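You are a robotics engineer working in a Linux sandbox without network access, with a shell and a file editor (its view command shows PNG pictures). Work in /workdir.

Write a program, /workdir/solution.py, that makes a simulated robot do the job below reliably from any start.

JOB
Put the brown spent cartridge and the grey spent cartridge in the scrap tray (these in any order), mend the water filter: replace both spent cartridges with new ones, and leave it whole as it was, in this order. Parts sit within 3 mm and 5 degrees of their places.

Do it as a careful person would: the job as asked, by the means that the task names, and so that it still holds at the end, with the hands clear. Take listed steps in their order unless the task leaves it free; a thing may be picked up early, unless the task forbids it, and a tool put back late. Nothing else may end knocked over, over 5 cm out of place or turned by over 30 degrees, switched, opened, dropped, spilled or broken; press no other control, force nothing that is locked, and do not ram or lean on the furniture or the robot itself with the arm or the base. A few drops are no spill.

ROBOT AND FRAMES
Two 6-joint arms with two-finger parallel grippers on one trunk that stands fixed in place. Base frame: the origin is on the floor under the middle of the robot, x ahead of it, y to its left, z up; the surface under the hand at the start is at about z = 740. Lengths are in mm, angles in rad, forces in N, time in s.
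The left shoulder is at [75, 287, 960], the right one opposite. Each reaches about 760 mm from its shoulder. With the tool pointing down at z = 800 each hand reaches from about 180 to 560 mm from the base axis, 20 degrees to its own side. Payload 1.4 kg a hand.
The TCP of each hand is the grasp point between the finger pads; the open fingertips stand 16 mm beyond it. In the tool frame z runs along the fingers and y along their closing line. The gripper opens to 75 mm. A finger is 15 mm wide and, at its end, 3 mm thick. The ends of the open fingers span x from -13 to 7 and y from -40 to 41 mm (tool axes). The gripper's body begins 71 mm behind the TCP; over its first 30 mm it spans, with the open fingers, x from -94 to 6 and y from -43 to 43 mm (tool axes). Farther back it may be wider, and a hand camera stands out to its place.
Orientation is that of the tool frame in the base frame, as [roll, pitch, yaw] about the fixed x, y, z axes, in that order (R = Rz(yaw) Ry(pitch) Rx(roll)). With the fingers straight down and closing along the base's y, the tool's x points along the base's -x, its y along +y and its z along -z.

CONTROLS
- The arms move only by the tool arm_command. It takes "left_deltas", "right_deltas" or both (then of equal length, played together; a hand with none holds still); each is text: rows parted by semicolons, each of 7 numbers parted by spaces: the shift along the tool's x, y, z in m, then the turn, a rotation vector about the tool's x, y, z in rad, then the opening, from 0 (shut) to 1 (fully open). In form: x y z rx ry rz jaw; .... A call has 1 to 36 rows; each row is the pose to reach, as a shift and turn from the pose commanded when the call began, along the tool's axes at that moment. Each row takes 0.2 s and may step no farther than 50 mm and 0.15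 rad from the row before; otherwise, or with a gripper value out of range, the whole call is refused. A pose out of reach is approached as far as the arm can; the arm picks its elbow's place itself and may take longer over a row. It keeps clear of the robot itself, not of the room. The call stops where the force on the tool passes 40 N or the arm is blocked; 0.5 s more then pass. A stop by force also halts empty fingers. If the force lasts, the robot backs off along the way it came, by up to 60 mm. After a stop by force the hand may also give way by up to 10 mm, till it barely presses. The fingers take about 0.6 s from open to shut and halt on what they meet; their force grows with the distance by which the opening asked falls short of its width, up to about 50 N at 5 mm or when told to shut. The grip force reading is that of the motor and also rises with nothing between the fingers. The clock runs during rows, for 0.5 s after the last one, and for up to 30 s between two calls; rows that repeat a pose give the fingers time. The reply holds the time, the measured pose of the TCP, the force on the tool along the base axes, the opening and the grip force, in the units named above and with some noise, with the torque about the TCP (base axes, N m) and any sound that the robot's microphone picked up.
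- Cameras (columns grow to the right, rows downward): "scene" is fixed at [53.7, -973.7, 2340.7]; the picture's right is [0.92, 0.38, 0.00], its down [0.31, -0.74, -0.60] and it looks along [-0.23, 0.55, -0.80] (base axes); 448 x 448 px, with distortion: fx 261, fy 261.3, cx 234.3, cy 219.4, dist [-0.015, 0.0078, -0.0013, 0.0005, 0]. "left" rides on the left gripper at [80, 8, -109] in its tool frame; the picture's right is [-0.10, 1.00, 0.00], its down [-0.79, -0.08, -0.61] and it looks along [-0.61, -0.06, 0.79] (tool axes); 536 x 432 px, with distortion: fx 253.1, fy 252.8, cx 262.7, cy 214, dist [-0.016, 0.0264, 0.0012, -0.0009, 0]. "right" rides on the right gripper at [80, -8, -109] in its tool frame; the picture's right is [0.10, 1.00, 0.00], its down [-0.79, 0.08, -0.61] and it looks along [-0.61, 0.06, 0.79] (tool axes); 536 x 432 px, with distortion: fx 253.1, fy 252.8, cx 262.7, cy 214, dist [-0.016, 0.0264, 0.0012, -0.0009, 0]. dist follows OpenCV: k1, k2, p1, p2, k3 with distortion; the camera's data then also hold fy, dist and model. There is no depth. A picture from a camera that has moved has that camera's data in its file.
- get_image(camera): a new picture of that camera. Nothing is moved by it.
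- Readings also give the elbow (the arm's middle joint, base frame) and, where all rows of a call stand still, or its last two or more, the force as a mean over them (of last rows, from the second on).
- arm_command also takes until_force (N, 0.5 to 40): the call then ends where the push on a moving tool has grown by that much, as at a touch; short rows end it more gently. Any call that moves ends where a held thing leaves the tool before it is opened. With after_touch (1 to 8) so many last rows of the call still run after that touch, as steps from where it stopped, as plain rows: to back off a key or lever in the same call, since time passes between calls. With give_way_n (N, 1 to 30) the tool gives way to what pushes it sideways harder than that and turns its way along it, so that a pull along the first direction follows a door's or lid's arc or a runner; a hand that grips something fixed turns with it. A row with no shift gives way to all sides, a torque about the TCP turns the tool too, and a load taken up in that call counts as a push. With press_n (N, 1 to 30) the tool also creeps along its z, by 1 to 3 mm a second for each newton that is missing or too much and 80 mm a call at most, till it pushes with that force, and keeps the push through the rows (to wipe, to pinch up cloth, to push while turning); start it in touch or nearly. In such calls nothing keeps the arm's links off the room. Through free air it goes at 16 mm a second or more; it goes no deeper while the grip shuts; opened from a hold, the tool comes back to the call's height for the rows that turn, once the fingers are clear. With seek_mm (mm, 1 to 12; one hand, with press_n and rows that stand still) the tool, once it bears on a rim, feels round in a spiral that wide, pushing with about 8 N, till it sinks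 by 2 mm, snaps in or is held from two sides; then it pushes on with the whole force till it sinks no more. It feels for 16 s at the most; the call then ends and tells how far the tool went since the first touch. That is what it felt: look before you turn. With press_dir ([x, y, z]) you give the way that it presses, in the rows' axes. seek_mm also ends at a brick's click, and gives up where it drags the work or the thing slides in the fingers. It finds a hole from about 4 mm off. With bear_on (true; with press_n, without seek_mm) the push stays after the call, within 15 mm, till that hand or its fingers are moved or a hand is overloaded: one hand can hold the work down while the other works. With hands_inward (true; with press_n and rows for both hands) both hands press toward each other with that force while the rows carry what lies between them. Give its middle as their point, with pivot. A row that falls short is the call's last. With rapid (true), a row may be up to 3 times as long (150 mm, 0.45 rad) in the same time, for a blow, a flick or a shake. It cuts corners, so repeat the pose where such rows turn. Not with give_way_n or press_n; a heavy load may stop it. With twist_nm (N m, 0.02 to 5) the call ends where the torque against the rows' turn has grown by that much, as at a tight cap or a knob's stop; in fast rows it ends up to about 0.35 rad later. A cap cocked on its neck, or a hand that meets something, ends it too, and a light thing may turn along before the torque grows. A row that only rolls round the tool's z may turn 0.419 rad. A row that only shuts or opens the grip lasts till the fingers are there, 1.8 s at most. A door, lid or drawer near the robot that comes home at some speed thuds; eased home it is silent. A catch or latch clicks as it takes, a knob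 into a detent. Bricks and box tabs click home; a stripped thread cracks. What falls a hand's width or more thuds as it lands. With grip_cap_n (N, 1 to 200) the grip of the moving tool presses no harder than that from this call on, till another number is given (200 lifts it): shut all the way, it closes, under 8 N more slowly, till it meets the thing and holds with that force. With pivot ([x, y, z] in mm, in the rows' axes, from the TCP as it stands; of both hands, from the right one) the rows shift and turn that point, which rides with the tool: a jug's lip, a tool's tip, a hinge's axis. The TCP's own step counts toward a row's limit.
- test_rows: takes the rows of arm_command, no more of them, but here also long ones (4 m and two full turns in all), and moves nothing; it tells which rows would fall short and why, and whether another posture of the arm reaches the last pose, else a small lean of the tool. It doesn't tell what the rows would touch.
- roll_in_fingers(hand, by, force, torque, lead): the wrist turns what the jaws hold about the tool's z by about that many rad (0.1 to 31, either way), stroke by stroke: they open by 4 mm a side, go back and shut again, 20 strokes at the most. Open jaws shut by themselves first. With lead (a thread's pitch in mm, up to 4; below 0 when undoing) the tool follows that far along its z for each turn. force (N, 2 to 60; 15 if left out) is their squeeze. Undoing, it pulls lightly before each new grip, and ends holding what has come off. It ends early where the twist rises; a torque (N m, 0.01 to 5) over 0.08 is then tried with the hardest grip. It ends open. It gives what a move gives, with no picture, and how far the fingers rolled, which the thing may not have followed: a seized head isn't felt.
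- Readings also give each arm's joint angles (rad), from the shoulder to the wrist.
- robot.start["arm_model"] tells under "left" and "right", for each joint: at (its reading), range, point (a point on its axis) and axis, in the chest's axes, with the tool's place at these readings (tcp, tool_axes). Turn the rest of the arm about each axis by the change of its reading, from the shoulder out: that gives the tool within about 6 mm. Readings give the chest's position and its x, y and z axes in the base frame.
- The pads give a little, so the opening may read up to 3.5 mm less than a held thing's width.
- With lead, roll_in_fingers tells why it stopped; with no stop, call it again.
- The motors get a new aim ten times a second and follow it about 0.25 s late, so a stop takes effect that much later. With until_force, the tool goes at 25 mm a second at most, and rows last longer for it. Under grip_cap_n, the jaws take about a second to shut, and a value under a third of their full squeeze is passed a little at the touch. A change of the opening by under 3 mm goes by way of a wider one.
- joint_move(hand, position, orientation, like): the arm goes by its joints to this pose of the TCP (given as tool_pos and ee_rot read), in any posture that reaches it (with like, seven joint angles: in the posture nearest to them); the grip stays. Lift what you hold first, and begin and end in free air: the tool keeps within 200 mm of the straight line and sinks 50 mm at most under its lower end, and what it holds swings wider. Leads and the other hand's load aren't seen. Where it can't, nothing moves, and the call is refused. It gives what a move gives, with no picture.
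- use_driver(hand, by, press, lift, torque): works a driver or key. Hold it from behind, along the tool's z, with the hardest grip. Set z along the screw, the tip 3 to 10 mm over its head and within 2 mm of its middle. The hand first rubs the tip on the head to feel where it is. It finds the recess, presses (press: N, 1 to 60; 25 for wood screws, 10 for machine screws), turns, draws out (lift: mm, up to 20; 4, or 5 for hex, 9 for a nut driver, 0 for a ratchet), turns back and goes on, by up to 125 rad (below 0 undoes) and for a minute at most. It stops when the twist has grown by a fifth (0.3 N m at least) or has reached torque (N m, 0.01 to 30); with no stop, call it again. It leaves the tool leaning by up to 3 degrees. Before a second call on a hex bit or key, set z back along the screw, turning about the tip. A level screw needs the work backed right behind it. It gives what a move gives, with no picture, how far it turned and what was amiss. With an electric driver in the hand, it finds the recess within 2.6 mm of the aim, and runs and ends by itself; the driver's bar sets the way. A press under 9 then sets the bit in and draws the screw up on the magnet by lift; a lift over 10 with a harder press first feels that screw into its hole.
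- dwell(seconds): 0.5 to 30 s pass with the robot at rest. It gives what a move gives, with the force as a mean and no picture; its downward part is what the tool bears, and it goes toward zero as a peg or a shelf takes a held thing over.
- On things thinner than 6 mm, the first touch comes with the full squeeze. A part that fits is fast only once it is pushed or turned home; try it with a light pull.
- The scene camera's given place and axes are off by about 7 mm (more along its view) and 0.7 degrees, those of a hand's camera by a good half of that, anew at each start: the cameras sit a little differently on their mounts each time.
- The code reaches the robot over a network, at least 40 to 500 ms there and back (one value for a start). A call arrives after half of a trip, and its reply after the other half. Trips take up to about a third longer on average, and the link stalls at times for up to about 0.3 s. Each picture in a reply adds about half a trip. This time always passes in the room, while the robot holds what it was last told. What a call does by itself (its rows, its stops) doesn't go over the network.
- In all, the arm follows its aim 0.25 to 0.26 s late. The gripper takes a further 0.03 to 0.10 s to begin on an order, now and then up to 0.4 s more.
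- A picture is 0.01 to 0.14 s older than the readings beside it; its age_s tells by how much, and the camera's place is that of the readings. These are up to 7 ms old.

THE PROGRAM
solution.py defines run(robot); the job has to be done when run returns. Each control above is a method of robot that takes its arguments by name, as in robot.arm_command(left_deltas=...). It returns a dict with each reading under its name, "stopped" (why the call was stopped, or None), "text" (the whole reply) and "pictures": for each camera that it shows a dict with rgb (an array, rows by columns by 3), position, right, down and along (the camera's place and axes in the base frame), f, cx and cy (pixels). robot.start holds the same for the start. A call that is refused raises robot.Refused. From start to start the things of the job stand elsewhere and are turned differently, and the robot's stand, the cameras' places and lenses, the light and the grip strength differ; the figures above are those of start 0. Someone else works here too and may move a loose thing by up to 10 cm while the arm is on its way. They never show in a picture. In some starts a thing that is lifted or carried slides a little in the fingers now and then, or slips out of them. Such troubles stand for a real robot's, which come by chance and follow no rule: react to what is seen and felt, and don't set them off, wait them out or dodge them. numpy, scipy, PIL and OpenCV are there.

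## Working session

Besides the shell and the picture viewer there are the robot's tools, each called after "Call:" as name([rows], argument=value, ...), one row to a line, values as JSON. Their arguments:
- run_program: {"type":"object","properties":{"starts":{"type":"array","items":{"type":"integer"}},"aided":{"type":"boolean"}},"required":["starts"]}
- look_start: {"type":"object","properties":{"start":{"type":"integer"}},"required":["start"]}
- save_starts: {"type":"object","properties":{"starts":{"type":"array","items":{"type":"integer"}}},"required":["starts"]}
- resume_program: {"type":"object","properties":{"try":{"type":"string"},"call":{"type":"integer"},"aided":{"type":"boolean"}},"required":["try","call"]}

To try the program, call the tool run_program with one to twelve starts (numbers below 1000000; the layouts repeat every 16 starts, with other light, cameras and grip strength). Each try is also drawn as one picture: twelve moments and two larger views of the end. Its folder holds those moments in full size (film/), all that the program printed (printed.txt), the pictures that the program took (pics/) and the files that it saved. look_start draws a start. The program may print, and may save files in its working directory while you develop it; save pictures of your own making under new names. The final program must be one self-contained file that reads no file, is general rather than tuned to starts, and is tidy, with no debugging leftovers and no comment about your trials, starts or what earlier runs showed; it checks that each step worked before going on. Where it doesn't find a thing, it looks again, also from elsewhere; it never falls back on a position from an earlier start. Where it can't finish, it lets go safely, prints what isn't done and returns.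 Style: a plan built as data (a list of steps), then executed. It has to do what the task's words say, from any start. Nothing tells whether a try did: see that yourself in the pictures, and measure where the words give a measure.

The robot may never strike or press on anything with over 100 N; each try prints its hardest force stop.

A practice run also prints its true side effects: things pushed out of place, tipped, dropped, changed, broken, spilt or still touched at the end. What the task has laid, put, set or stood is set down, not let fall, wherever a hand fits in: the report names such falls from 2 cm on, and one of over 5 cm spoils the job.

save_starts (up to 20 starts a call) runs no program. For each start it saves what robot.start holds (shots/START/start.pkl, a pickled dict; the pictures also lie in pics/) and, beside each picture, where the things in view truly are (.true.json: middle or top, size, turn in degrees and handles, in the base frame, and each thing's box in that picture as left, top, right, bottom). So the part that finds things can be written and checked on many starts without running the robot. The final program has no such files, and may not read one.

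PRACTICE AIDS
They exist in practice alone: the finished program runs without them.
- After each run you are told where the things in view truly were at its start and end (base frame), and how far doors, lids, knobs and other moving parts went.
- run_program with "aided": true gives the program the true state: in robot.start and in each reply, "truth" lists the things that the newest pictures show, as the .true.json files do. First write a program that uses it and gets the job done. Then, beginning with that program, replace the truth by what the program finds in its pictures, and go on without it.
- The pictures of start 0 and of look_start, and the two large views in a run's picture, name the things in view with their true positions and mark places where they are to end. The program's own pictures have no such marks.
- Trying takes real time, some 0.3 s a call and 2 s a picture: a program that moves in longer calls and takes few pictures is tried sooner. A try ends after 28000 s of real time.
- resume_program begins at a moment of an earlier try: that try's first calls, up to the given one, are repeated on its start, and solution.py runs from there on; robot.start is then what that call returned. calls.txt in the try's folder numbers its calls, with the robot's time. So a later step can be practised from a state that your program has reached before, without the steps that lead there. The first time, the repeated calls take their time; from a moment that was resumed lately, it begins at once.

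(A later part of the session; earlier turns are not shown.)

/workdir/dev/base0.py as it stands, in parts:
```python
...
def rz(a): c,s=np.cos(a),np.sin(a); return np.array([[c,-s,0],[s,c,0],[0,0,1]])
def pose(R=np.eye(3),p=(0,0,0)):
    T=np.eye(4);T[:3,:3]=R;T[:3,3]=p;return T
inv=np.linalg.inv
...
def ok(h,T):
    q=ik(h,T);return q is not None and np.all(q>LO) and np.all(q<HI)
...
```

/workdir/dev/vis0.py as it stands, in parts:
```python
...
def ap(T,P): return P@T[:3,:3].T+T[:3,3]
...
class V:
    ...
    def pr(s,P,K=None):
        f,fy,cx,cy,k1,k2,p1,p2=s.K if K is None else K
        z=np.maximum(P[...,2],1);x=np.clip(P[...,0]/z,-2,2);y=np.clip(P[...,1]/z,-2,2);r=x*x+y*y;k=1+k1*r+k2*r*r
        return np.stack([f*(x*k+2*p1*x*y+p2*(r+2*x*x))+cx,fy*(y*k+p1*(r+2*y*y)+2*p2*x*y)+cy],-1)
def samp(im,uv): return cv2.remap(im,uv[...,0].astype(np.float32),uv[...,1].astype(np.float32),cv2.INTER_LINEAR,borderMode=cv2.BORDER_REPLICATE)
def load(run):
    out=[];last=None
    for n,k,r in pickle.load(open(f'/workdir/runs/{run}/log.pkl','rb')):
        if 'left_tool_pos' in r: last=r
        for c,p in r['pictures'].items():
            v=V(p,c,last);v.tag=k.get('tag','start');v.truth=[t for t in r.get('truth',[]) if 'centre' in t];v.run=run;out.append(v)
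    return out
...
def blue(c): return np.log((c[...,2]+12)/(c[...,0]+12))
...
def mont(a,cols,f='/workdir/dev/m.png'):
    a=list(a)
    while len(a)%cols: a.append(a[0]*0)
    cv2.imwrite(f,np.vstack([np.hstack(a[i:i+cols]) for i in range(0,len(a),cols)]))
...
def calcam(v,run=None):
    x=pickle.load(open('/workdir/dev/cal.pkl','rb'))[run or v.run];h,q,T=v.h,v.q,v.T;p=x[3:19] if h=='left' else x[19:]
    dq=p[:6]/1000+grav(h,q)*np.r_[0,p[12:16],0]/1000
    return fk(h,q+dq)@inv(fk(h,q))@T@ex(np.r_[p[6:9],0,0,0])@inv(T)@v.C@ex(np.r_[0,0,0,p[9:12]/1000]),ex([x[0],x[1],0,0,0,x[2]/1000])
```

View /workdir/dev/m.png

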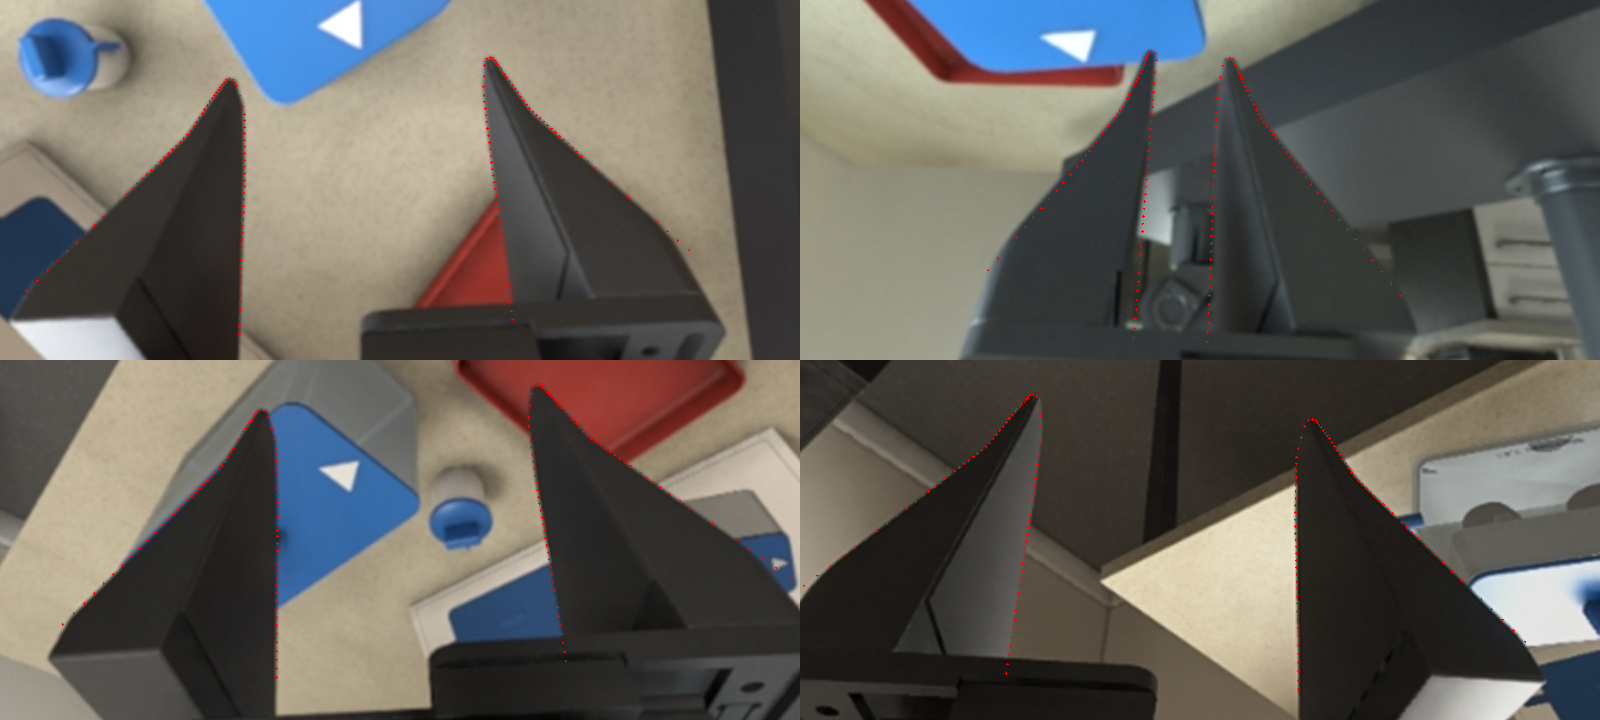

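```bash
cd /workdir/dev; cat > env0.py <<'E'
from vis0 import *
def warp(vs,P):
    a=[]
    for v in vs:
        c=ap(inv(v.Cc),P);uv=v.pr(c);ok=(c[...,2]>50)&(uv[...,0]>0)&(uv[...,0]<535)&(uv[...,1]>0)&(samp(v.free,uv)>0)
        a.append(np.where(ok[...,None],samp(v.rgb,uv),np.nan))
    return np.array(a)
import warnings;warnings.simplefilter('ignore')
def med(a): return np.ascontiguousarray(np.nan_to_num(np.nanmedian(a,0)).astype(np.uint8)[...,::-1])
out=[];o2=[]
for s in (4,13,1):
    vs=[v for v in load(f'008_start{s}') if v.tag in('lid','start') and v.h!='scene']
    for v in vs: v.Cc=calcam(v)[0]
    t=[t for v in vs for t in v.truth if t['name']=='leaflet'][0];O=pose(rz(np.radians(t['yaw'])),t['centre'][:2]+[740])
    def board(y0,lean,st):
        U,W=np.meshgrid(np.arange(-240,240,st),np.arange(320,-20,-st));return ap(O,np.stack([U,y0+W*np.sin(lean),W*np.cos(lean)],-1))
    sc={}
    for y0 in range(-106,-84,3):
        for lean in range(15,45,3):
            b=blue(warp(vs,board(y0,np.radians(lean),5.)[12:-6,8:-8]));sc[y0,lean]=np.nanmean(abs(b-np.nanmedian(b,0)))
    k=min(sc,key=sc.get);print(k);im=med(warp(vs,board(k[0],np.radians(k[1]),1.)))
    for u in range(-200,201,50):
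        for w in range(0,301,50): cv2.circle(im,(u+240,320-w),2,(0,0,255),-1)
    Y,X=np.meshgrid(np.arange(840,-840,-3.5),np.arange(1400,-210,-3.5));m=med(warp(vs,np.stack([X,Y,X*0+740],-1)))
    for x in range(0,1300,200):
        for y in range(-800,801,200): cv2.circle(m,(int((840-y)/3.5),int((1400-x)/3.5)),4 if x==y==0 else 2,(0,0,255),-1)
    out.append(np.vstack([im,m]))
mont(out,3)
E
python3 env0.py
```

```text
(-85, 27)
(-91, 27)
(-94, 27)
```

View /workdir/dev/m.png

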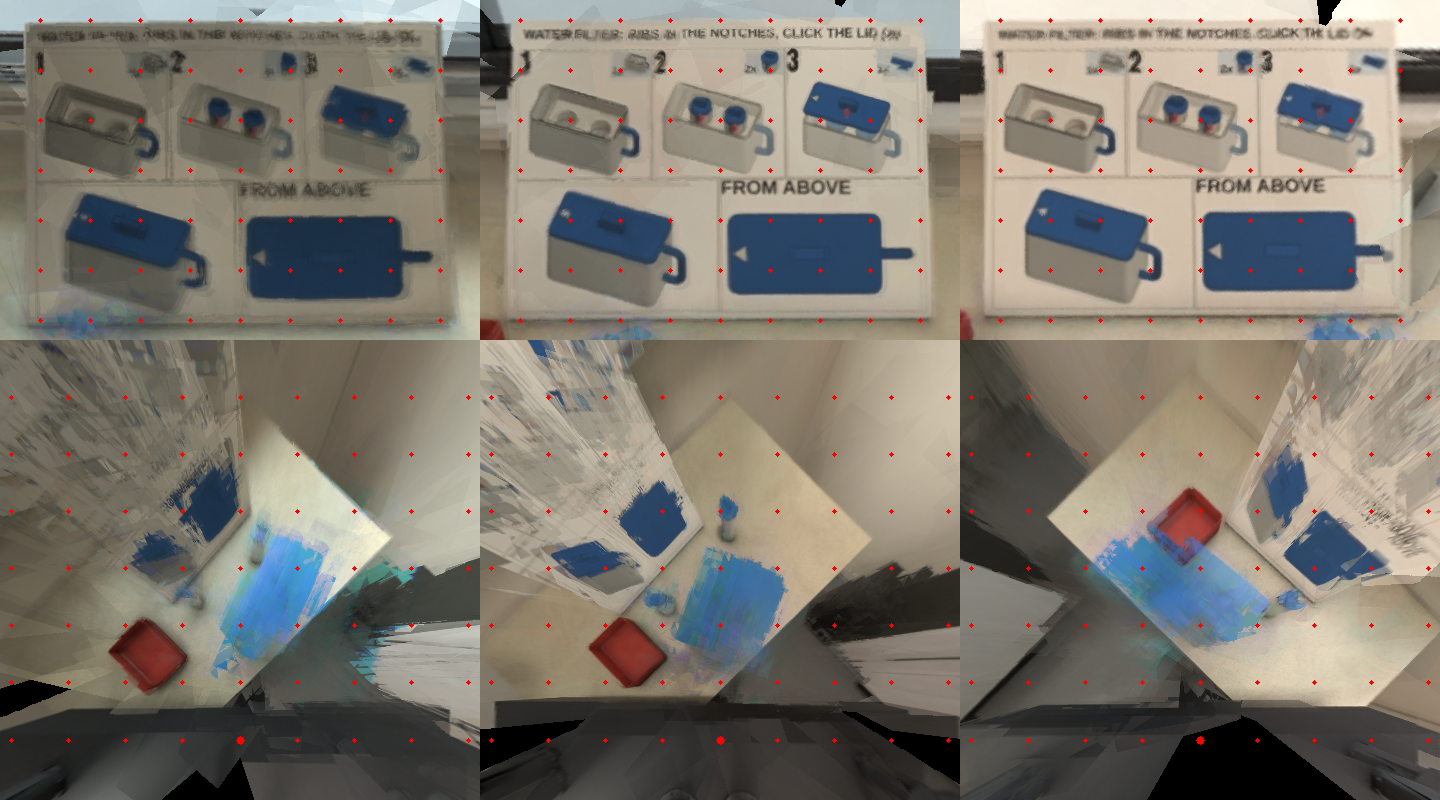

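```bash
mkdir -p /workdir/src; cd /workdir/src; cat > p1_geometry.py <<'E'
"""Replace both spent cartridges of a water filter jug.

The hand cameras find the parts by their outlines, and every sighting also corrects the
model of the arm that carried the camera. The job is a list of steps (see build_plan). Each
step names a part and its goal; hand, grip and any stop on the table in between are chosen
from what is seen at that moment. Lengths are in mm, angles in rad.
"""
from dataclasses import dataclass, field

import cv2
import numpy as np
from numpy.linalg import inv, norm
from scipy import ndimage
from scipy.spatial.transform import Rotation

# ---------------------------------------------------------------- poses

X, Y, Z = range(3)


def shift(x=0.0, y=0.0, z=0.0):
    """Translation as a 4x4 matrix; arrays give a stack of them."""
    offset = np.stack(np.broadcast_arrays(x, y, z), -1)
    pose = np.tile(np.eye(4), offset.shape[:-1] + (1, 1))
    pose[..., :3, 3] = offset
    return pose


def turn(axis, angle):
    """Rotation about X, Y or Z as a 4x4 matrix; an array gives a stack of them."""
    pose = np.tile(np.eye(4), np.shape(angle) + (1, 1))
    i, j = (axis + 1) % 3, (axis + 2) % 3
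    pose[..., i, i] = pose[..., j, j] = np.cos(angle)
    pose[..., j, i] = np.sin(angle)
    pose[..., i, j] = -np.sin(angle)
    return pose


def twist(vector):
    """The pose with this shift and rotation vector."""
    pose = shift(*vector[:3])
    pose[:3, :3] = cv2.Rodrigues(np.array(vector[3:], float))[0]
    return pose


def untwist(pose):
    return np.r_[pose[:3, 3], Rotation.from_matrix(pose[:3, :3]).as_rotvec()]


def apply(pose, points):
    """Points (n, 3) carried by a pose, or by each of a stack of poses."""
    return points @ np.swapaxes(pose[..., :3, :3], -1, -2) + pose[..., None, :3, 3]


def heading(pose):
    return np.arctan2(pose[..., 1, 0], pose[..., 0, 0])


def lean(pose):
    return np.arccos(np.clip(pose[..., 2, 2], -1, 1))


def unit(vectors):
    return vectors / (norm(vectors, axis=-1, keepdims=True) + 1e-12)


def lattice(*axes):
    """Every combination of the given values, one a row."""
    return np.stack(np.meshgrid(*axes, indexing="ij"), -1).reshape(-1, len(axes)).astype(float)


def jacobian(function, size, step=1e-5):
    """Derivative of a vector function at zero."""
    centre = function(np.zeros(size))
    return np.stack([(function(nudge) - centre) / step for nudge in step * np.eye(size)], -1)


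# ---------------------------------------------------------------- arm geometry
# Joints: swing, shoulder, elbow, wrist pitch, wrist yaw, roll; signed alike for both arms.

SIDES = {"left": 1.0, "right": -1.0}
ARM_BASE = np.array([60.0, 300.0, 960.0])
SHOULDER_OFFSET, UPPER_ARM, WRIST_LINK = 20.0, 264.0, 74.0
FOREARM, FOREARM_KINK = np.hypot(245.0, 60.0), np.arctan2(60.0, 245.0)
WRIST_TO_TOOL = turn(Y, np.pi / 2) @ shift(44.0, 0.0, 166.3)
JOINTS_LOW = np.array([-1.9, -1.0, 0.33, -1.5, -1.5, -2.02])
JOINTS_HIGH = np.array([1.9, 2.0, 2.7, 1.51, 1.5, 2.02])


def arm_frames(side, joints):
    """Frames of the elbow, the wrist and the tool."""
    swing, shoulder, elbow, pitch, yaw, roll = np.moveaxis(np.asarray(joints, float), -1, 0)
    at_elbow = (shift(*ARM_BASE * [1, side, 1]) @ turn(Z, swing) @ shift(SHOULDER_OFFSET)
                @ turn(Y, shoulder) @ shift(z=UPPER_ARM))
    at_wrist = at_elbow @ turn(Y, elbow - np.pi / 2 - FOREARM_KINK) @ shift(FOREARM)
    at_tool = (at_wrist @ turn(Y, pitch + FOREARM_KINK) @ shift(WRIST_LINK) @ turn(Z, yaw)
               @ turn(X, roll) @ WRIST_TO_TOOL)
    return at_elbow, at_wrist, at_tool


def tool_pose(side, joints):
    return arm_frames(side, joints)[2]


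def solve_joints(side, tool):
    """Joint angles for a tool pose. Beyond reach the elbow comes out straight, past its limit."""
    flange = tool @ inv(WRIST_TO_TOOL)
    x, y, z = np.moveaxis(flange[..., :3, 3] - ARM_BASE * [1, side, 1], -1, 0)
    swing = np.arctan2(y, x)
    local = turn(Z, -swing) @ flange
    dip = np.arctan2(-local[..., 2, 0], local[..., 0, 0])
    out = np.hypot(x, y) - SHOULDER_OFFSET - WRIST_LINK * np.cos(dip)
    up = z + WRIST_LINK * np.sin(dip)
    bend = np.arccos(np.clip((out ** 2 + up ** 2 - UPPER_ARM ** 2 - FOREARM ** 2)
                             / (2 * UPPER_ARM * FOREARM), -1, 1))
    shoulder = np.arctan2(out, up) - np.arctan2(FOREARM * np.sin(bend),
                                                UPPER_ARM + FOREARM * np.cos(bend))
    elbow = bend + FOREARM_KINK
    return np.stack([swing, shoulder, elbow, dip - shoulder - elbow + np.pi / 2,
                     np.arcsin(np.clip(local[..., 1, 0], -1, 1)),
                     np.arctan2(-local[..., 1, 2], local[..., 1, 1])], -1)


def gripper_balls(opening):
    """Fingers, body and camera as balls (x, y, z, radius) in the tool frame."""
    finger = np.array([[0, 2, 10, 7], [-7, 2, -3, 11], [-2, 4, -22, 10], [-22, 2, -22, 11],
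                       [-10, 8, -52, 17], [-42, 6, -52, 17]]) + [0, opening / 2, 0, 0]
    body = lattice([-14, -44, -74], [-30, 30], [-86], [23])
    rear = [[-44, 0, -125, 36], [-44, 0, -170, 44], [35, 0, -115, 15], [84, 0, -115, 27]]
    return np.vstack([finger, finger * [1, -1, 1, 1], body, rear])


E
cat > p2_shapes.py <<'E'
# ---------------------------------------------------------------- shapes of the parts
# Each part's frame lies under its middle, z up. The jug's x points to its handle, the
# lid's x away from its arrow. A cartridge's rib and the sockets' notches point along -y.

TABLE = 740.0
RIM_HEIGHT = 142.0
LID_SEAT = shift(z=135.0)
SOCKETS = (shift(-32.5, 0.0, 45.0), shift(57.5, 0.0, 45.0))
TRAY_FLOOR = 4.0
SHEET_LEAN = 0.47


def slab(half_x, half_y, radius, z, x=0.0):
    """Corner points of a level rounded rectangle."""
    angle = (np.linspace(0, np.pi / 2, 7) + np.arange(4)[:, None] * np.pi / 2).ravel()
    sign = np.repeat([[1, 1], [-1, 1], [-1, -1], [1, -1]], 7, axis=0)
    return np.c_[x + sign[:, 0] * (half_x - radius) + radius * np.cos(angle),
                 sign[:, 1] * (half_y - radius) + radius * np.sin(angle), np.full(28, z)]


def disc(radius, z):
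    angle = np.linspace(0, 2 * np.pi, 40, endpoint=False)
    return np.c_[radius * np.cos(angle), radius * np.sin(angle), np.full(40, z)]


def on_sheet(points):
    """Points (across, up) of the leaning instruction sheet, in the frame of its foot."""
    across, up = np.asarray(points, float).T
    return np.c_[across, up * np.sin(SHEET_LEAN), up * np.cos(SHEET_LEAN)]


def box(x, y, z, frame=np.eye(4)):
    """A box from its three ranges, as (pose of its middle, half sizes)."""
    low, high = np.array([x, y, z], float).T
    return frame @ shift(*(low + high) / 2), (high - low) / 2


def blueness(rgb):
    return np.log((rgb[..., 2] + 12) / (rgb[..., 0] + 12))


def redness(rgb):
    return np.log((rgb[..., 0] + 12) / (rgb[..., 1] + 12))


def brightness(rgb):
    return np.log(rgb.mean(-1) + 10)


# How strongly the colours inside and outside of an outline speak for it; 1 is just enough.
CONTRASTS = {
    "blue": lambda inside, outside: (blueness(inside) - blueness(outside)) / 0.2,
    "pale": lambda inside, outside: (blueness(outside) - blueness(inside)) / 0.2,
    "red": lambda inside, outside: (redness(inside) - redness(outside)) / 0.25,
    "light": lambda inside, outside: (brightness(inside) - brightness(outside)) / 0.05,
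    "dark": lambda inside, outside: (brightness(outside) - brightness(inside)) / 0.05,
    "black": lambda inside, outside: (brightness(outside) - brightness(inside)) / 0.3,
    "any": lambda inside, outside: norm(inside - outside, axis=-1) / 25,
}


@dataclass
class Piece:
    """A convex piece of a part, the kind of edge it shows and the pieces that blot it out."""
    corners: np.ndarray
    edge: str = None
    blotted_by: tuple = ()


@dataclass
class Shape:
    pieces: dict
    colour: str
    stencil: np.ndarray     # rows of x, y, z, weight: where the colour is to be, and not to be
    boxes: list             # the part as an obstacle
    centre: float           # height of the middle of what the cameras see of it
    balls: np.ndarray = None    # the part as a load: rows of x, y, z, radius


def stencil(outlines, z, border, step=2.5):
    """Positive weights inside the level outlines and negative ones on a border round them."""
    low, high = np.vstack(outlines).min(0) - border, np.vstack(outlines).max(0) + border
    points = lattice(np.arange(low[0], high[0], step), np.arange(low[1], high[1], step))
    depth = np.max([depth_inside(outline[:, :2], points) for outline in outlines], axis=0)
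    weight = np.where(depth > 0, 1.0, -0.5 * (depth > -border))
    return np.c_[points, np.full(len(points), z), weight][weight != 0]


def depth_inside(polygon, points):
    """How far points lie inside the convex hull of a polygon; negative outside."""
    hull = cv2.convexHull(polygon.astype(np.float32))[:, 0].astype(float)
    along = np.roll(hull, -1, axis=0) - hull
    outward = unit(np.c_[along[:, 1], -along[:, 0]])
    return ((hull * outward).sum(1) - points @ outward.T).min(1)


def cartridge_shape(colour, top_edge, body_edge):
    layers = {
        "body": [disc(20.5, 0), disc(25, 12), disc(25, 56.5)],
        "rib": [lattice([-4.5, 4.5], [-30, -24], [32, 56.5])],
        "cap": [disc(29, 56.5), disc(29, 60.7), disc(14, 64.5)],
        "pointer": [lattice([-4, 4], [-27], [57, 62.5]), lattice([0], [-34.6], [57, 62.5])],
        "tab": [slab(16, 5.6, 2, 63), slab(16, 5.6, 2, 84.8), slab(14.8, 4.4, 1, 86)],
    }
    pieces = {name: Piece(np.vstack(rings), body_edge if name == "body" else top_edge,
                          tuple(other for other in layers if other != name))
              for name, rings in layers.items()}
    return Shape(pieces, colour, stencil([disc(30, 0)], 59, 12),
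                 [box((-26, 26), (-29, 26), (0, 64)), box((-16, 16), (-6, 6), (64, 86))], 60,
                 np.array([[0, 0, 24, 28.0], [0, 0, 56, 32.0]]))


def lid_shape():
    plate = [slab(114 - cut, 59 - cut, 15 - cut, z)
             for cut, z in ((1.7, 6.7), (0, 8.4), (0, 11.3), (1.7, 13))]
    knob = [slab(24.5, 8.3, 3, 13, 5), slab(24.5, 8.3, 3, 35.5, 5), slab(23, 6.8, 1.5, 37, 5)]
    arrow = [[-108.5, 0, 13.3], [-86, 13.3, 13.3], [-86, -13.3, 13.3]]
    pieces = {"plate": Piece(np.vstack(plate), "blue", ("knob",)),
              "knob": Piece(np.vstack(knob), "any"),
              "arrow": Piece(np.array(arrow), "pale", ("knob",))}
    return Shape(pieces, "blue", stencil([plate[1]], 13, 15),
                 [box((-114, 114), (-59, 59), (0, 13)), box((-20, 30), (-9, 9), (13, 37))], 13,
                 lattice(np.linspace(-103, 103, 9), np.linspace(-48, 48, 5), [8], [14]))


def jug_shape():
    outer, inner = slab(97.5, 55, 11, RIM_HEIGHT, 12.5), slab(94.5, 52, 8, RIM_HEIGHT, 12.5)
    points = lattice(np.arange(-100, 125, 1.5), np.arange(-70, 70, 1.5))
    gap = np.abs(depth_inside(outer[:, :2], points) - 1.5)
    weight = (gap < 2) - 0.4 * ((gap > 7) & (gap < 12))
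    boxes = [box((-113, 113), (-58, 58), (0, 100)), box((113, 163), (-10, 10), (20, 135)),
             box((-113, 113), (52, 58), (100, 142)), box((-113, 113), (-58, -52), (100, 142)),
             box((-113, -82), (-58, 58), (100, 142)), box((107, 113), (-58, 58), (100, 142))]
    return Shape({"outer": Piece(outer, "light"), "inner": Piece(inner, "dark")}, "line",
                 np.c_[points, np.full(len(points), RIM_HEIGHT), weight][weight != 0],
                 boxes, RIM_HEIGHT)


def tray_shape():
    top = slab(75, 95, 16, 30)
    boxes = [box((-75, 75), (-95, 95), (0, 3)),
             box((-75, 75), (89, 95), (0, 30)), box((-75, 75), (-95, -89), (0, 30)),
             box((69, 75), (-95, 95), (0, 30)), box((-75, -69), (-95, 95), (0, 30))]
    corners = np.vstack([top, slab(75, 95, 16, 26), slab(70, 90, 13, 0)])
    return Shape({"tray": Piece(corners, "red")}, "red", stencil([top], 28, 15), boxes, 25)


def sheet_shape():
    drawings = [np.array(corners, float) for corners in (
        [[5, 28], [158, 28], [158, 107], [5, 107]],
        [[-157, 130], [-52, 107], [-63, 62], [-172, 88]],
        [[91, 238], [168, 221], [161, 187], [82, 205]])]
    points = lattice(np.arange(-200, 200, 2.5), [16, 40, 72, 96, 120, 160, 212])
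    blue = np.max([depth_inside(drawing, points) for drawing in drawings], axis=0) > 0
    boxes = [box((-215, 215), (-5, 10), (0, 302), turn(X, -SHEET_LEAN)),
             box((-215, 215), (60, 200), (0, 100)), box((-900, 900), (290, 400), (0, 900))]
    return Shape({number: Piece(on_sheet(drawing), "blue") for number, drawing in
                  enumerate(drawings)},
                 "blue", np.c_[on_sheet(points), np.where(blue, 1.0, -0.4)], boxes, 90)


NEW_CARTRIDGE = cartridge_shape("blue", "blue", None)
SPENT_CARTRIDGE = cartridge_shape("dull", "any", "any")
LID, JUG, TRAY, SHEET = lid_shape(), jug_shape(), tray_shape(), sheet_shape()
JUG_HANDLE = lattice([113, 163], [-9, 9], [20, 135])
TRUNK = [box((-120, 150), (-430, 430), (790, 900)), box((-90, 90), (-90, 90), (0, 790)),
         box((-70, 70), (-60, 60), (900, 1700))]
# The outline of a finger in its hand camera, from the outer root over the tip to the inner
# root (tool frame, y from the pad), and the hull that holds the whole finger with a margin.
FINGER_OUTLINE = np.array([[7.5, 21.5, -50], [7.4, 13.3, -30], [5.4, 6.8, -8], [7.3, 3.5, 4],
                           [6.1, 2.1, 16], [5.3, 0, 16], [-6.5, 0, 16], [-19.8, 0, 0],
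                           [-32.3, 0, -20], [-40, 0, -31]])
FINGER_HULL = np.vstack([FINGER_OUTLINE, [[8, 26, -75], [8, 0, -75], [-70, 0, -70]]])


E
cat > p3_vision.py <<'E'
# ---------------------------------------------------------------- pictures

CELL = 5.0
MAP_X, MAP_Y = np.arange(100.0, 1050.0, CELL), np.arange(-750.0, 750.0, CELL)
MAP_POINTS = lattice(MAP_X, MAP_Y, [0.0])


def sample(image, pixels):
    """The image's values at pixels (rows, columns, 2); zero outside of it."""
    pixels = pixels.astype(np.float32)
    return cv2.remap(image, pixels[..., 0], pixels[..., 1], cv2.INTER_LINEAR)


def paint(image, polygon, value, margin=0):
    """Fill the convex hull of a polygon, and a margin round it."""
    hull = cv2.convexHull(np.round(polygon * 8).astype(np.int32))
    cv2.fillConvexPoly(image, hull, value, shift=3)
    if margin:
        cv2.polylines(image, [hull], True, value, 2 * margin, shift=3)


def camera_pose(picture):
    pose = shift(*picture["position"])
    axes = np.c_[picture["right"], picture["down"], picture["along"]]
    pose[:3, :3] = Rotation.from_matrix(axes).as_matrix()
    return pose


class View:
    """A hand camera's picture, with the readings of its arm."""

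    def __init__(self, arm, picture):
        self.arm, self.lens = arm, picture
        self.rgb = picture["rgb"].astype(np.float32)
        self.read_tool = camera_pose(picture) @ inv(arm.given_mount)
        self.read_joints, self.opening = arm.read_joints, arm.opening

    def camera(self, change=0.0):
        """Where the camera truly was, as far as the arm's errors are known."""
        errors = self.arm.errors + change
        return self.arm.true_tool(self.read_tool, self.read_joints, errors) @ self.arm.mount(errors)

    def project(self, points):
        """Pixels of points given in the camera's frame."""
        lens = self.lens
        k1, k2, p1, p2, k3 = lens.get("dist", np.zeros(5))
        x, y = np.moveaxis(points[..., :2] / np.maximum(points[..., 2:], 10), -1, 0)
        r = np.minimum(x * x + y * y, 2.5)
        radial = 1 + r * (k1 + r * (k2 + r * k3))
        u = x * radial + 2 * p1 * x * y + p2 * (r + 2 * x * x)
        v = y * radial + p1 * (r + 2 * y * y) + 2 * p2 * x * y
        return np.stack([lens["f"] * u + lens["cx"],
                         lens.get("fy", lens["f"]) * v + lens["cy"]], -1)

    def frame_mask(self):
        mask = np.zeros(self.rgb.shape[:2], np.float32)
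        mask[4:-4, 4:-4] = 1
        return mask

    def open_mask(self):
        """1 where the gripper is not in the way."""
        mask, tool = self.frame_mask(), inv(self.arm.mount(self.arm.errors))
        finger = FINGER_HULL + [0, self.opening / 2, 0]
        for hull in (finger, finger * [1, -1, 1], lattice([8], [-100, 100], [-65, -110])):
            paint(mask, self.project(apply(tool, hull)), 0, margin=3)
        return mask

    def evidence(self, colour):
        """For each pixel, from -1 to 1, how much it looks like a shape's colour."""
        smooth = cv2.GaussianBlur(self.rgb, (0, 0), 0.7)
        table = self.arm.table_colour
        if colour == "blue":
            value = (blueness(smooth) - blueness(table) - 0.62) / 0.25
        elif colour == "red":
            value = (redness(smooth) - redness(table) - 0.55) / 0.15
        elif colour == "line":
            ridge = cv2.morphologyEx(brightness(smooth), cv2.MORPH_TOPHAT, np.ones((11, 11)))
            value = cv2.dilate(ridge, np.ones((3, 3))) / 0.09 - 1
        else:
            off_tint = np.hypot((blueness(smooth) - blueness(table)) / 0.11,
                                (redness(smooth) - redness(table)) / 0.07)
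            if colour == "table":
                lit = (brightness(smooth) - brightness(table) + 0.8) / 0.1
                value = np.where(smooth.min(-1) > 205, 1, np.minimum(3 * (1 - off_tint), lit))
            else:
                vivid = np.maximum(self.evidence("blue"), self.evidence("red"))
                value = np.minimum(3 * (off_tint - 1), -vivid)
        return np.clip(value, -1, 1).astype(np.float32)


def outline(shape, pose, spacing=0.012):
    """Points on a shape's outline at this pose before the camera: points, tangents, piece names."""
    flat, found = {}, []
    for name, piece in shape.pieces.items():
        seen = apply(pose, piece.corners)
        depth = np.maximum(seen[:, 2], 10)
        flat[name] = seen[:, :2] / depth[:, None], depth
    for name, piece in shape.pieces.items():
        if piece.edge is None:
            continue
        image, depth = flat[name]
        start = cv2.convexHull((100 * image).astype(np.float32), returnPoints=False)[:, 0]
        end = np.roll(start, -1)
        run = np.r_[0, np.cumsum(norm(image[end] - image[start], axis=1))]
        place = np.interp(np.arange(spacing / 2, run[-1], min(spacing, run[-1] / 40)), run,
                          np.arange(len(run)))
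        start, end, part = start[place.astype(int)], end[place.astype(int)], place % 1
        spots = image[start] + (image[end] - image[start]) * part[:, None]
        keep = np.abs(spots).max(1) < 1.2
        for other in piece.blotted_by:
            if name != "cap" or shape.pieces[other].edge or inv(pose)[2, 3] < shape.centre:
                keep &= depth_inside(flat[other][0], spots) < -0.004
        part = part * depth[start] / (part * depth[start] + (1 - part) * depth[end])
        along = piece.corners[end] - piece.corners[start]
        points = piece.corners[start] + along * part[:, None]
        found.append((points[keep], unit(along)[keep], np.full(keep.sum(), piece.edge, object)))
    return tuple(np.concatenate(column) for column in zip(*found))


def finger_outline(opening):
    """Points, tangents and edge kinds of both fingers in the tool frame."""
    along = np.diff(FINGER_OUTLINE, axis=0)
    part = np.linspace(0.05, 0.95, 9)[:, None, None]
    points = (FINGER_OUTLINE[:-1] + part * along).reshape(-1, 3) + [0, opening / 2, 0]
    tangents = np.tile(unit(along), (9, 1))
    return (np.vstack([points, points * [1, -1, 1]]), np.vstack([-tangents, tangents * [1, -1, 1]]),
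            np.full(2 * len(points), "black", object))


def find_edges(view, pixels, normals, kinds, reach):
    """The nearest fitting edge across each outline point: its pixel, and whether there is one."""
    steps = np.arange(-reach - 2.5, reach + 2.6, 0.5)
    profile = sample(view.rgb, pixels[:, None] + normals[:, None] * steps[:, None])
    slope = norm(ndimage.gaussian_filter1d(profile, 1.4, axis=1, order=1), axis=2)
    before, here, after = slope[:, 3:-5], slope[:, 4:-4], slope[:, 5:-3]
    profile = ndimage.gaussian_filter1d(profile, 1.0, axis=1)
    contrast = np.zeros_like(here)
    for kind in set(kinds):
        rows = kinds == kind
        contrast[rows] = CONTRASTS[kind](profile[rows, :-8], profile[rows, 8:])
    merit = ((here >= before) & (here > after) & (contrast > 1)) * contrast * np.sqrt(here)
    best = np.arange(len(pixels)), (merit * np.exp(-0.5 * (steps[4:-4] / reach) ** 2)).argmax(1)
    curve = np.minimum(before[best] - 2 * here[best] + after[best], -1e-6)
    offset = steps[best[1] + 4] + np.clip(0.25 * (before[best] - after[best]) / curve, -0.5, 0.5)
    return pixels + normals * offset[:, None], merit[best] > 0


@dataclass
class Fit:
    pose: np.ndarray            # of the shape, in the camera's frame
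    information: np.ndarray     # what the edges tell about that pose
    share: float = 0.0          # of the visible outline, how much lies on an edge
    matched: list = field(default_factory=list)     # the kinds of the edges that fit

    @property
    def good(self):
        return self.share > 0.55 and len(self.matched) >= 30


def fit_outline(view, trace, mask, expected, spread, reaches):
    """Move an outline onto the picture's edges, starting at the expected pose.

    trace(pose) gives the visible outline; spread is the covariance of the expected pose.
    """
    fit, trust = Fit(expected, np.zeros((6, 6))), inv(spread)
    for reach in reaches:
        points, tangents, kinds = trace(fit.pose)
        if len(points) < 10:
            return Fit(expected, np.zeros((6, 6)))
        pixels = view.project(apply(fit.pose, points))
        along = unit(view.project(apply(fit.pose, points + 0.05 * tangents)) - pixels)
        normals = np.c_[along[:, 1], -along[:, 0]]
        edges, found = find_edges(view, pixels, normals, kinds, reach)
        visible = sample(mask, pixels[None])[0] > 0.99
        found &= visible & (sample(mask, edges[None])[0] > 0.99)

        def misses(step):
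            return ((view.project(apply(fit.pose @ twist(step), points)) - edges) * normals).sum(1)

        for _ in range(3):
            miss, slope = misses(np.zeros(6)), jacobian(misses, 6)
            weight = found / (1 + (4 * miss / reach) ** 2) / (reach / 2) ** 2
            fit.information = slope.T @ (slope * weight[:, None])
            pull = slope.T @ (weight * miss) + trust @ untwist(inv(expected) @ fit.pose)
            fit.pose = fit.pose @ twist(-np.linalg.solve(fit.information + trust, pull))
        close = found & (np.abs(misses(np.zeros(6))) < 1.0)
        fit.share, fit.matched = close.sum() / max(visible.sum(), 1), list(kinds[close])
    return fit


def match_stencil(pattern, maps, yaws):
    """For each cell of the table, the best agreement (up to 1) of a stencil and its yaw.

    maps holds a map of evidence for each height of the stencil.
    """
    half = int(norm(pattern[:, :2], axis=1).max() / CELL) + 2
    scores = np.zeros((len(yaws), len(MAP_X), len(MAP_Y)), np.float32)
    for score, yaw in zip(scores, yaws):
        for height, evidence in maps.items():
            layer = pattern[pattern[:, 2] == height]
            cells = np.round(apply(turn(Z, yaw), layer[:, :3]) / CELL).astype(int) + half
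            kernel = np.zeros((2 * half + 1, 2 * half + 1), np.float32)
            np.add.at(kernel, (cells[:, 0], cells[:, 1]), layer[:, 3])
            score += cv2.filter2D(evidence, -1, kernel, borderType=cv2.BORDER_CONSTANT)
    return scores.max(0) / np.abs(pattern[:, 3]).sum(), np.asarray(yaws)[scores.argmax(0)]


def match_silhouettes(view, evidence, shape, poses, play):
    """Score a cartridge's silhouette at poses before the camera, each shifted by up to play mm.

    Returns the scores and the shifted poses.
    """
    middle = apply(poses, np.array([[0, 0, shape.centre]])).mean(0)[0]
    ahead, distance, half = unit(middle), norm(middle), 80
    across = unit(np.cross([0, 1, 0], ahead))
    axes = np.array([across, np.cross(ahead, across), ahead])
    steps = np.arange(-half - play, half + play + 1.0)
    rays = lattice(steps, steps, [distance])[:, [1, 0, 2]] @ axes
    window = sample(evidence, view.project(rays).reshape(len(steps), len(steps), 2))
    scores, shifted = [], []
    for pose in poses:
        eye = inv(pose)[:3, 3]
        lower = ["body", "rib"] if eye[1] < -25 else ["rib", "body"]
        upper = ["cap", "pointer", "tab"]
        image = np.zeros((4 * half + 2, 4 * half + 2), np.float32)
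        for name in lower + upper if eye[2] > shape.centre else upper + lower:
            seen = apply(pose, shape.pieces[name].corners) @ axes.T
            paint(image, 2 * (seen[:, :2] / seen[:, 2:] * distance + half) + 0.5,
                  float(shape.pieces[name].edge is not None))
        image = cv2.resize(image, None, fx=0.5, fy=0.5, interpolation=cv2.INTER_AREA)
        _, score, _, (column, row) = cv2.minMaxLoc(cv2.matchTemplate(window, image, cv2.TM_CCORR))
        scores.append(score)
        shifted.append(shift(*np.array([column - play, row - play, 0]) @ axes) @ pose)
    return np.array(scores), np.array(shifted)


E
```

```text
(no output)
```

```bash
cd /workdir; ls; ls src dev runs; cat src/p1_geometry.py
```

```text
dev
pics
runs
shots
solution.py
src
start0
dev:
base0.py
cal.pkl
cal0.py
car0.py
crop.py
e1.py
e2.py
e3.py
e4.py
e5.py
env0.py
fin0.py
grid.py
kin0.py
lay.py
lid0.py
lid1.py
lidposes.pkl
m.png
m_left.png
m_right.png
m_scene.png
mont.py
rim0.py
rim1.py
vis0.py

runs:
002_start1
003_start4
004_start4
005_start4
006_start4
007_start4
008_start0
008_start1
008_start10
008_start13
008_start2
008_start4

src:
p1_geometry.py
p2_shapes.py
p3_vision.py
"""Replace both spent cartridges of a water filter jug.

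The hand cameras find the parts by their outlines, and every sighting also corrects the
model of the arm that carried the camera. The job is a list of steps (see build_plan). Each
step names a part and its goal; hand, grip and any stop on the table in between are chosen
from what is seen at that moment. Lengths are in mm, angles in rad.
"""
from dataclasses import dataclass, field

import cv2
import numpy as np
from numpy.linalg import inv, norm
from scipy import ndimage
from scipy.spatial.transform import Rotation

# ---------------------------------------------------------------- poses

X, Y, Z = range(3)


def shift(x=0.0, y=0.0, z=0.0):
    """Translation as a 4x4 matrix; arrays give a stack of them."""
    offset = np.stack(np.broadcast_arrays(x, y, z), -1)
    pose = np.tile(np.eye(4), offset.shape[:-1] + (1, 1))
    pose[..., :3, 3] = offset
    return pose


def turn(axis, angle):
    """Rotation about X, Y or Z as a 4x4 matrix; an array gives a stack of them."""
    pose = np.tile(np.eye(4), np.shape(angle) + (1, 1))
    i, j = (axis + 1) % 3, (axis + 2) % 3
    pose[..., i, i] = pose[..., j, j] = np.cos(angle)
    pose[..., j, i] = np.sin(angle)
    pose[..., i, j] = -np.sin(angle)
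    return pose


def twist(vector):
    """The pose with this shift and rotation vector."""
    pose = shift(*vector[:3])
    pose[:3, :3] = cv2.Rodrigues(np.array(vector[3:], float))[0]
    return pose


def untwist(pose):
    return np.r_[pose[:3, 3], Rotation.from_matrix(pose[:3, :3]).as_rotvec()]


def apply(pose, points):
    """Points (n, 3) carried by a pose, or by each of a stack of poses."""
    return points @ np.swapaxes(pose[..., :3, :3], -1, -2) + pose[..., None, :3, 3]


def heading(pose):
    return np.arctan2(pose[..., 1, 0], pose[..., 0, 0])


def lean(pose):
    return np.arccos(np.clip(pose[..., 2, 2], -1, 1))


def unit(vectors):
    return vectors / (norm(vectors, axis=-1, keepdims=True) + 1e-12)


def lattice(*axes):
    """Every combination of the given values, one a row."""
    return np.stack(np.meshgrid(*axes, indexing="ij"), -1).reshape(-1, len(axes)).astype(float)


def jacobian(function, size, step=1e-5):
    """Derivative of a vector function at zero."""
    centre = function(np.zeros(size))
    return np.stack([(function(nudge) - centre) / step for nudge in step * np.eye(size)], -1)


# ---------------------------------------------------------------- arm geometry
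# Joints: swing, shoulder, elbow, wrist pitch, wrist yaw, roll; signed alike for both arms.

SIDES = {"left": 1.0, "right": -1.0}
ARM_BASE = np.array([60.0, 300.0, 960.0])
SHOULDER_OFFSET, UPPER_ARM, WRIST_LINK = 20.0, 264.0, 74.0
FOREARM, FOREARM_KINK = np.hypot(245.0, 60.0), np.arctan2(60.0, 245.0)
WRIST_TO_TOOL = turn(Y, np.pi / 2) @ shift(44.0, 0.0, 166.3)
JOINTS_LOW = np.array([-1.9, -1.0, 0.33, -1.5, -1.5, -2.02])
JOINTS_HIGH = np.array([1.9, 2.0, 2.7, 1.51, 1.5, 2.02])


def arm_frames(side, joints):
    """Frames of the elbow, the wrist and the tool."""
    swing, shoulder, elbow, pitch, yaw, roll = np.moveaxis(np.asarray(joints, float), -1, 0)
    at_elbow = (shift(*ARM_BASE * [1, side, 1]) @ turn(Z, swing) @ shift(SHOULDER_OFFSET)
                @ turn(Y, shoulder) @ shift(z=UPPER_ARM))
    at_wrist = at_elbow @ turn(Y, elbow - np.pi / 2 - FOREARM_KINK) @ shift(FOREARM)
    at_tool = (at_wrist @ turn(Y, pitch + FOREARM_KINK) @ shift(WRIST_LINK) @ turn(Z, yaw)
               @ turn(X, roll) @ WRIST_TO_TOOL)
    return at_elbow, at_wrist, at_tool


def tool_pose(side, joints):
    return arm_frames(side, joints)[2]


def solve_joints(side, tool):
    """Joint angles for a tool pose. Beyond reach the elbow comes out straight, past its limit."""
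    flange = tool @ inv(WRIST_TO_TOOL)
    x, y, z = np.moveaxis(flange[..., :3, 3] - ARM_BASE * [1, side, 1], -1, 0)
    swing = np.arctan2(y, x)
    local = turn(Z, -swing) @ flange
    dip = np.arctan2(-local[..., 2, 0], local[..., 0, 0])
    out = np.hypot(x, y) - SHOULDER_OFFSET - WRIST_LINK * np.cos(dip)
    up = z + WRIST_LINK * np.sin(dip)
    bend = np.arccos(np.clip((out ** 2 + up ** 2 - UPPER_ARM ** 2 - FOREARM ** 2)
                             / (2 * UPPER_ARM * FOREARM), -1, 1))
    shoulder = np.arctan2(out, up) - np.arctan2(FOREARM * np.sin(bend),
                                                UPPER_ARM + FOREARM * np.cos(bend))
    elbow = bend + FOREARM_KINK
    return np.stack([swing, shoulder, elbow, dip - shoulder - elbow + np.pi / 2,
                     np.arcsin(np.clip(local[..., 1, 0], -1, 1)),
                     np.arctan2(-local[..., 1, 2], local[..., 1, 1])], -1)


def gripper_balls(opening):
    """Fingers, body and camera as balls (x, y, z, radius) in the tool frame."""
    finger = np.array([[0, 2, 10, 7], [-7, 2, -3, 11], [-2, 4, -22, 10], [-22, 2, -22, 11],
                       [-10, 8, -52, 17], [-42, 6, -52, 17]]) + [0, opening / 2, 0, 0]
    body = lattice([-14, -44, -74], [-30, 30], [-86], [23])
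    rear = [[-44, 0, -125, 36], [-44, 0, -170, 44], [35, 0, -115, 15], [84, 0, -115, 27]]
    return np.vstack([finger, finger * [1, -1, 1, 1], body, rear])
```

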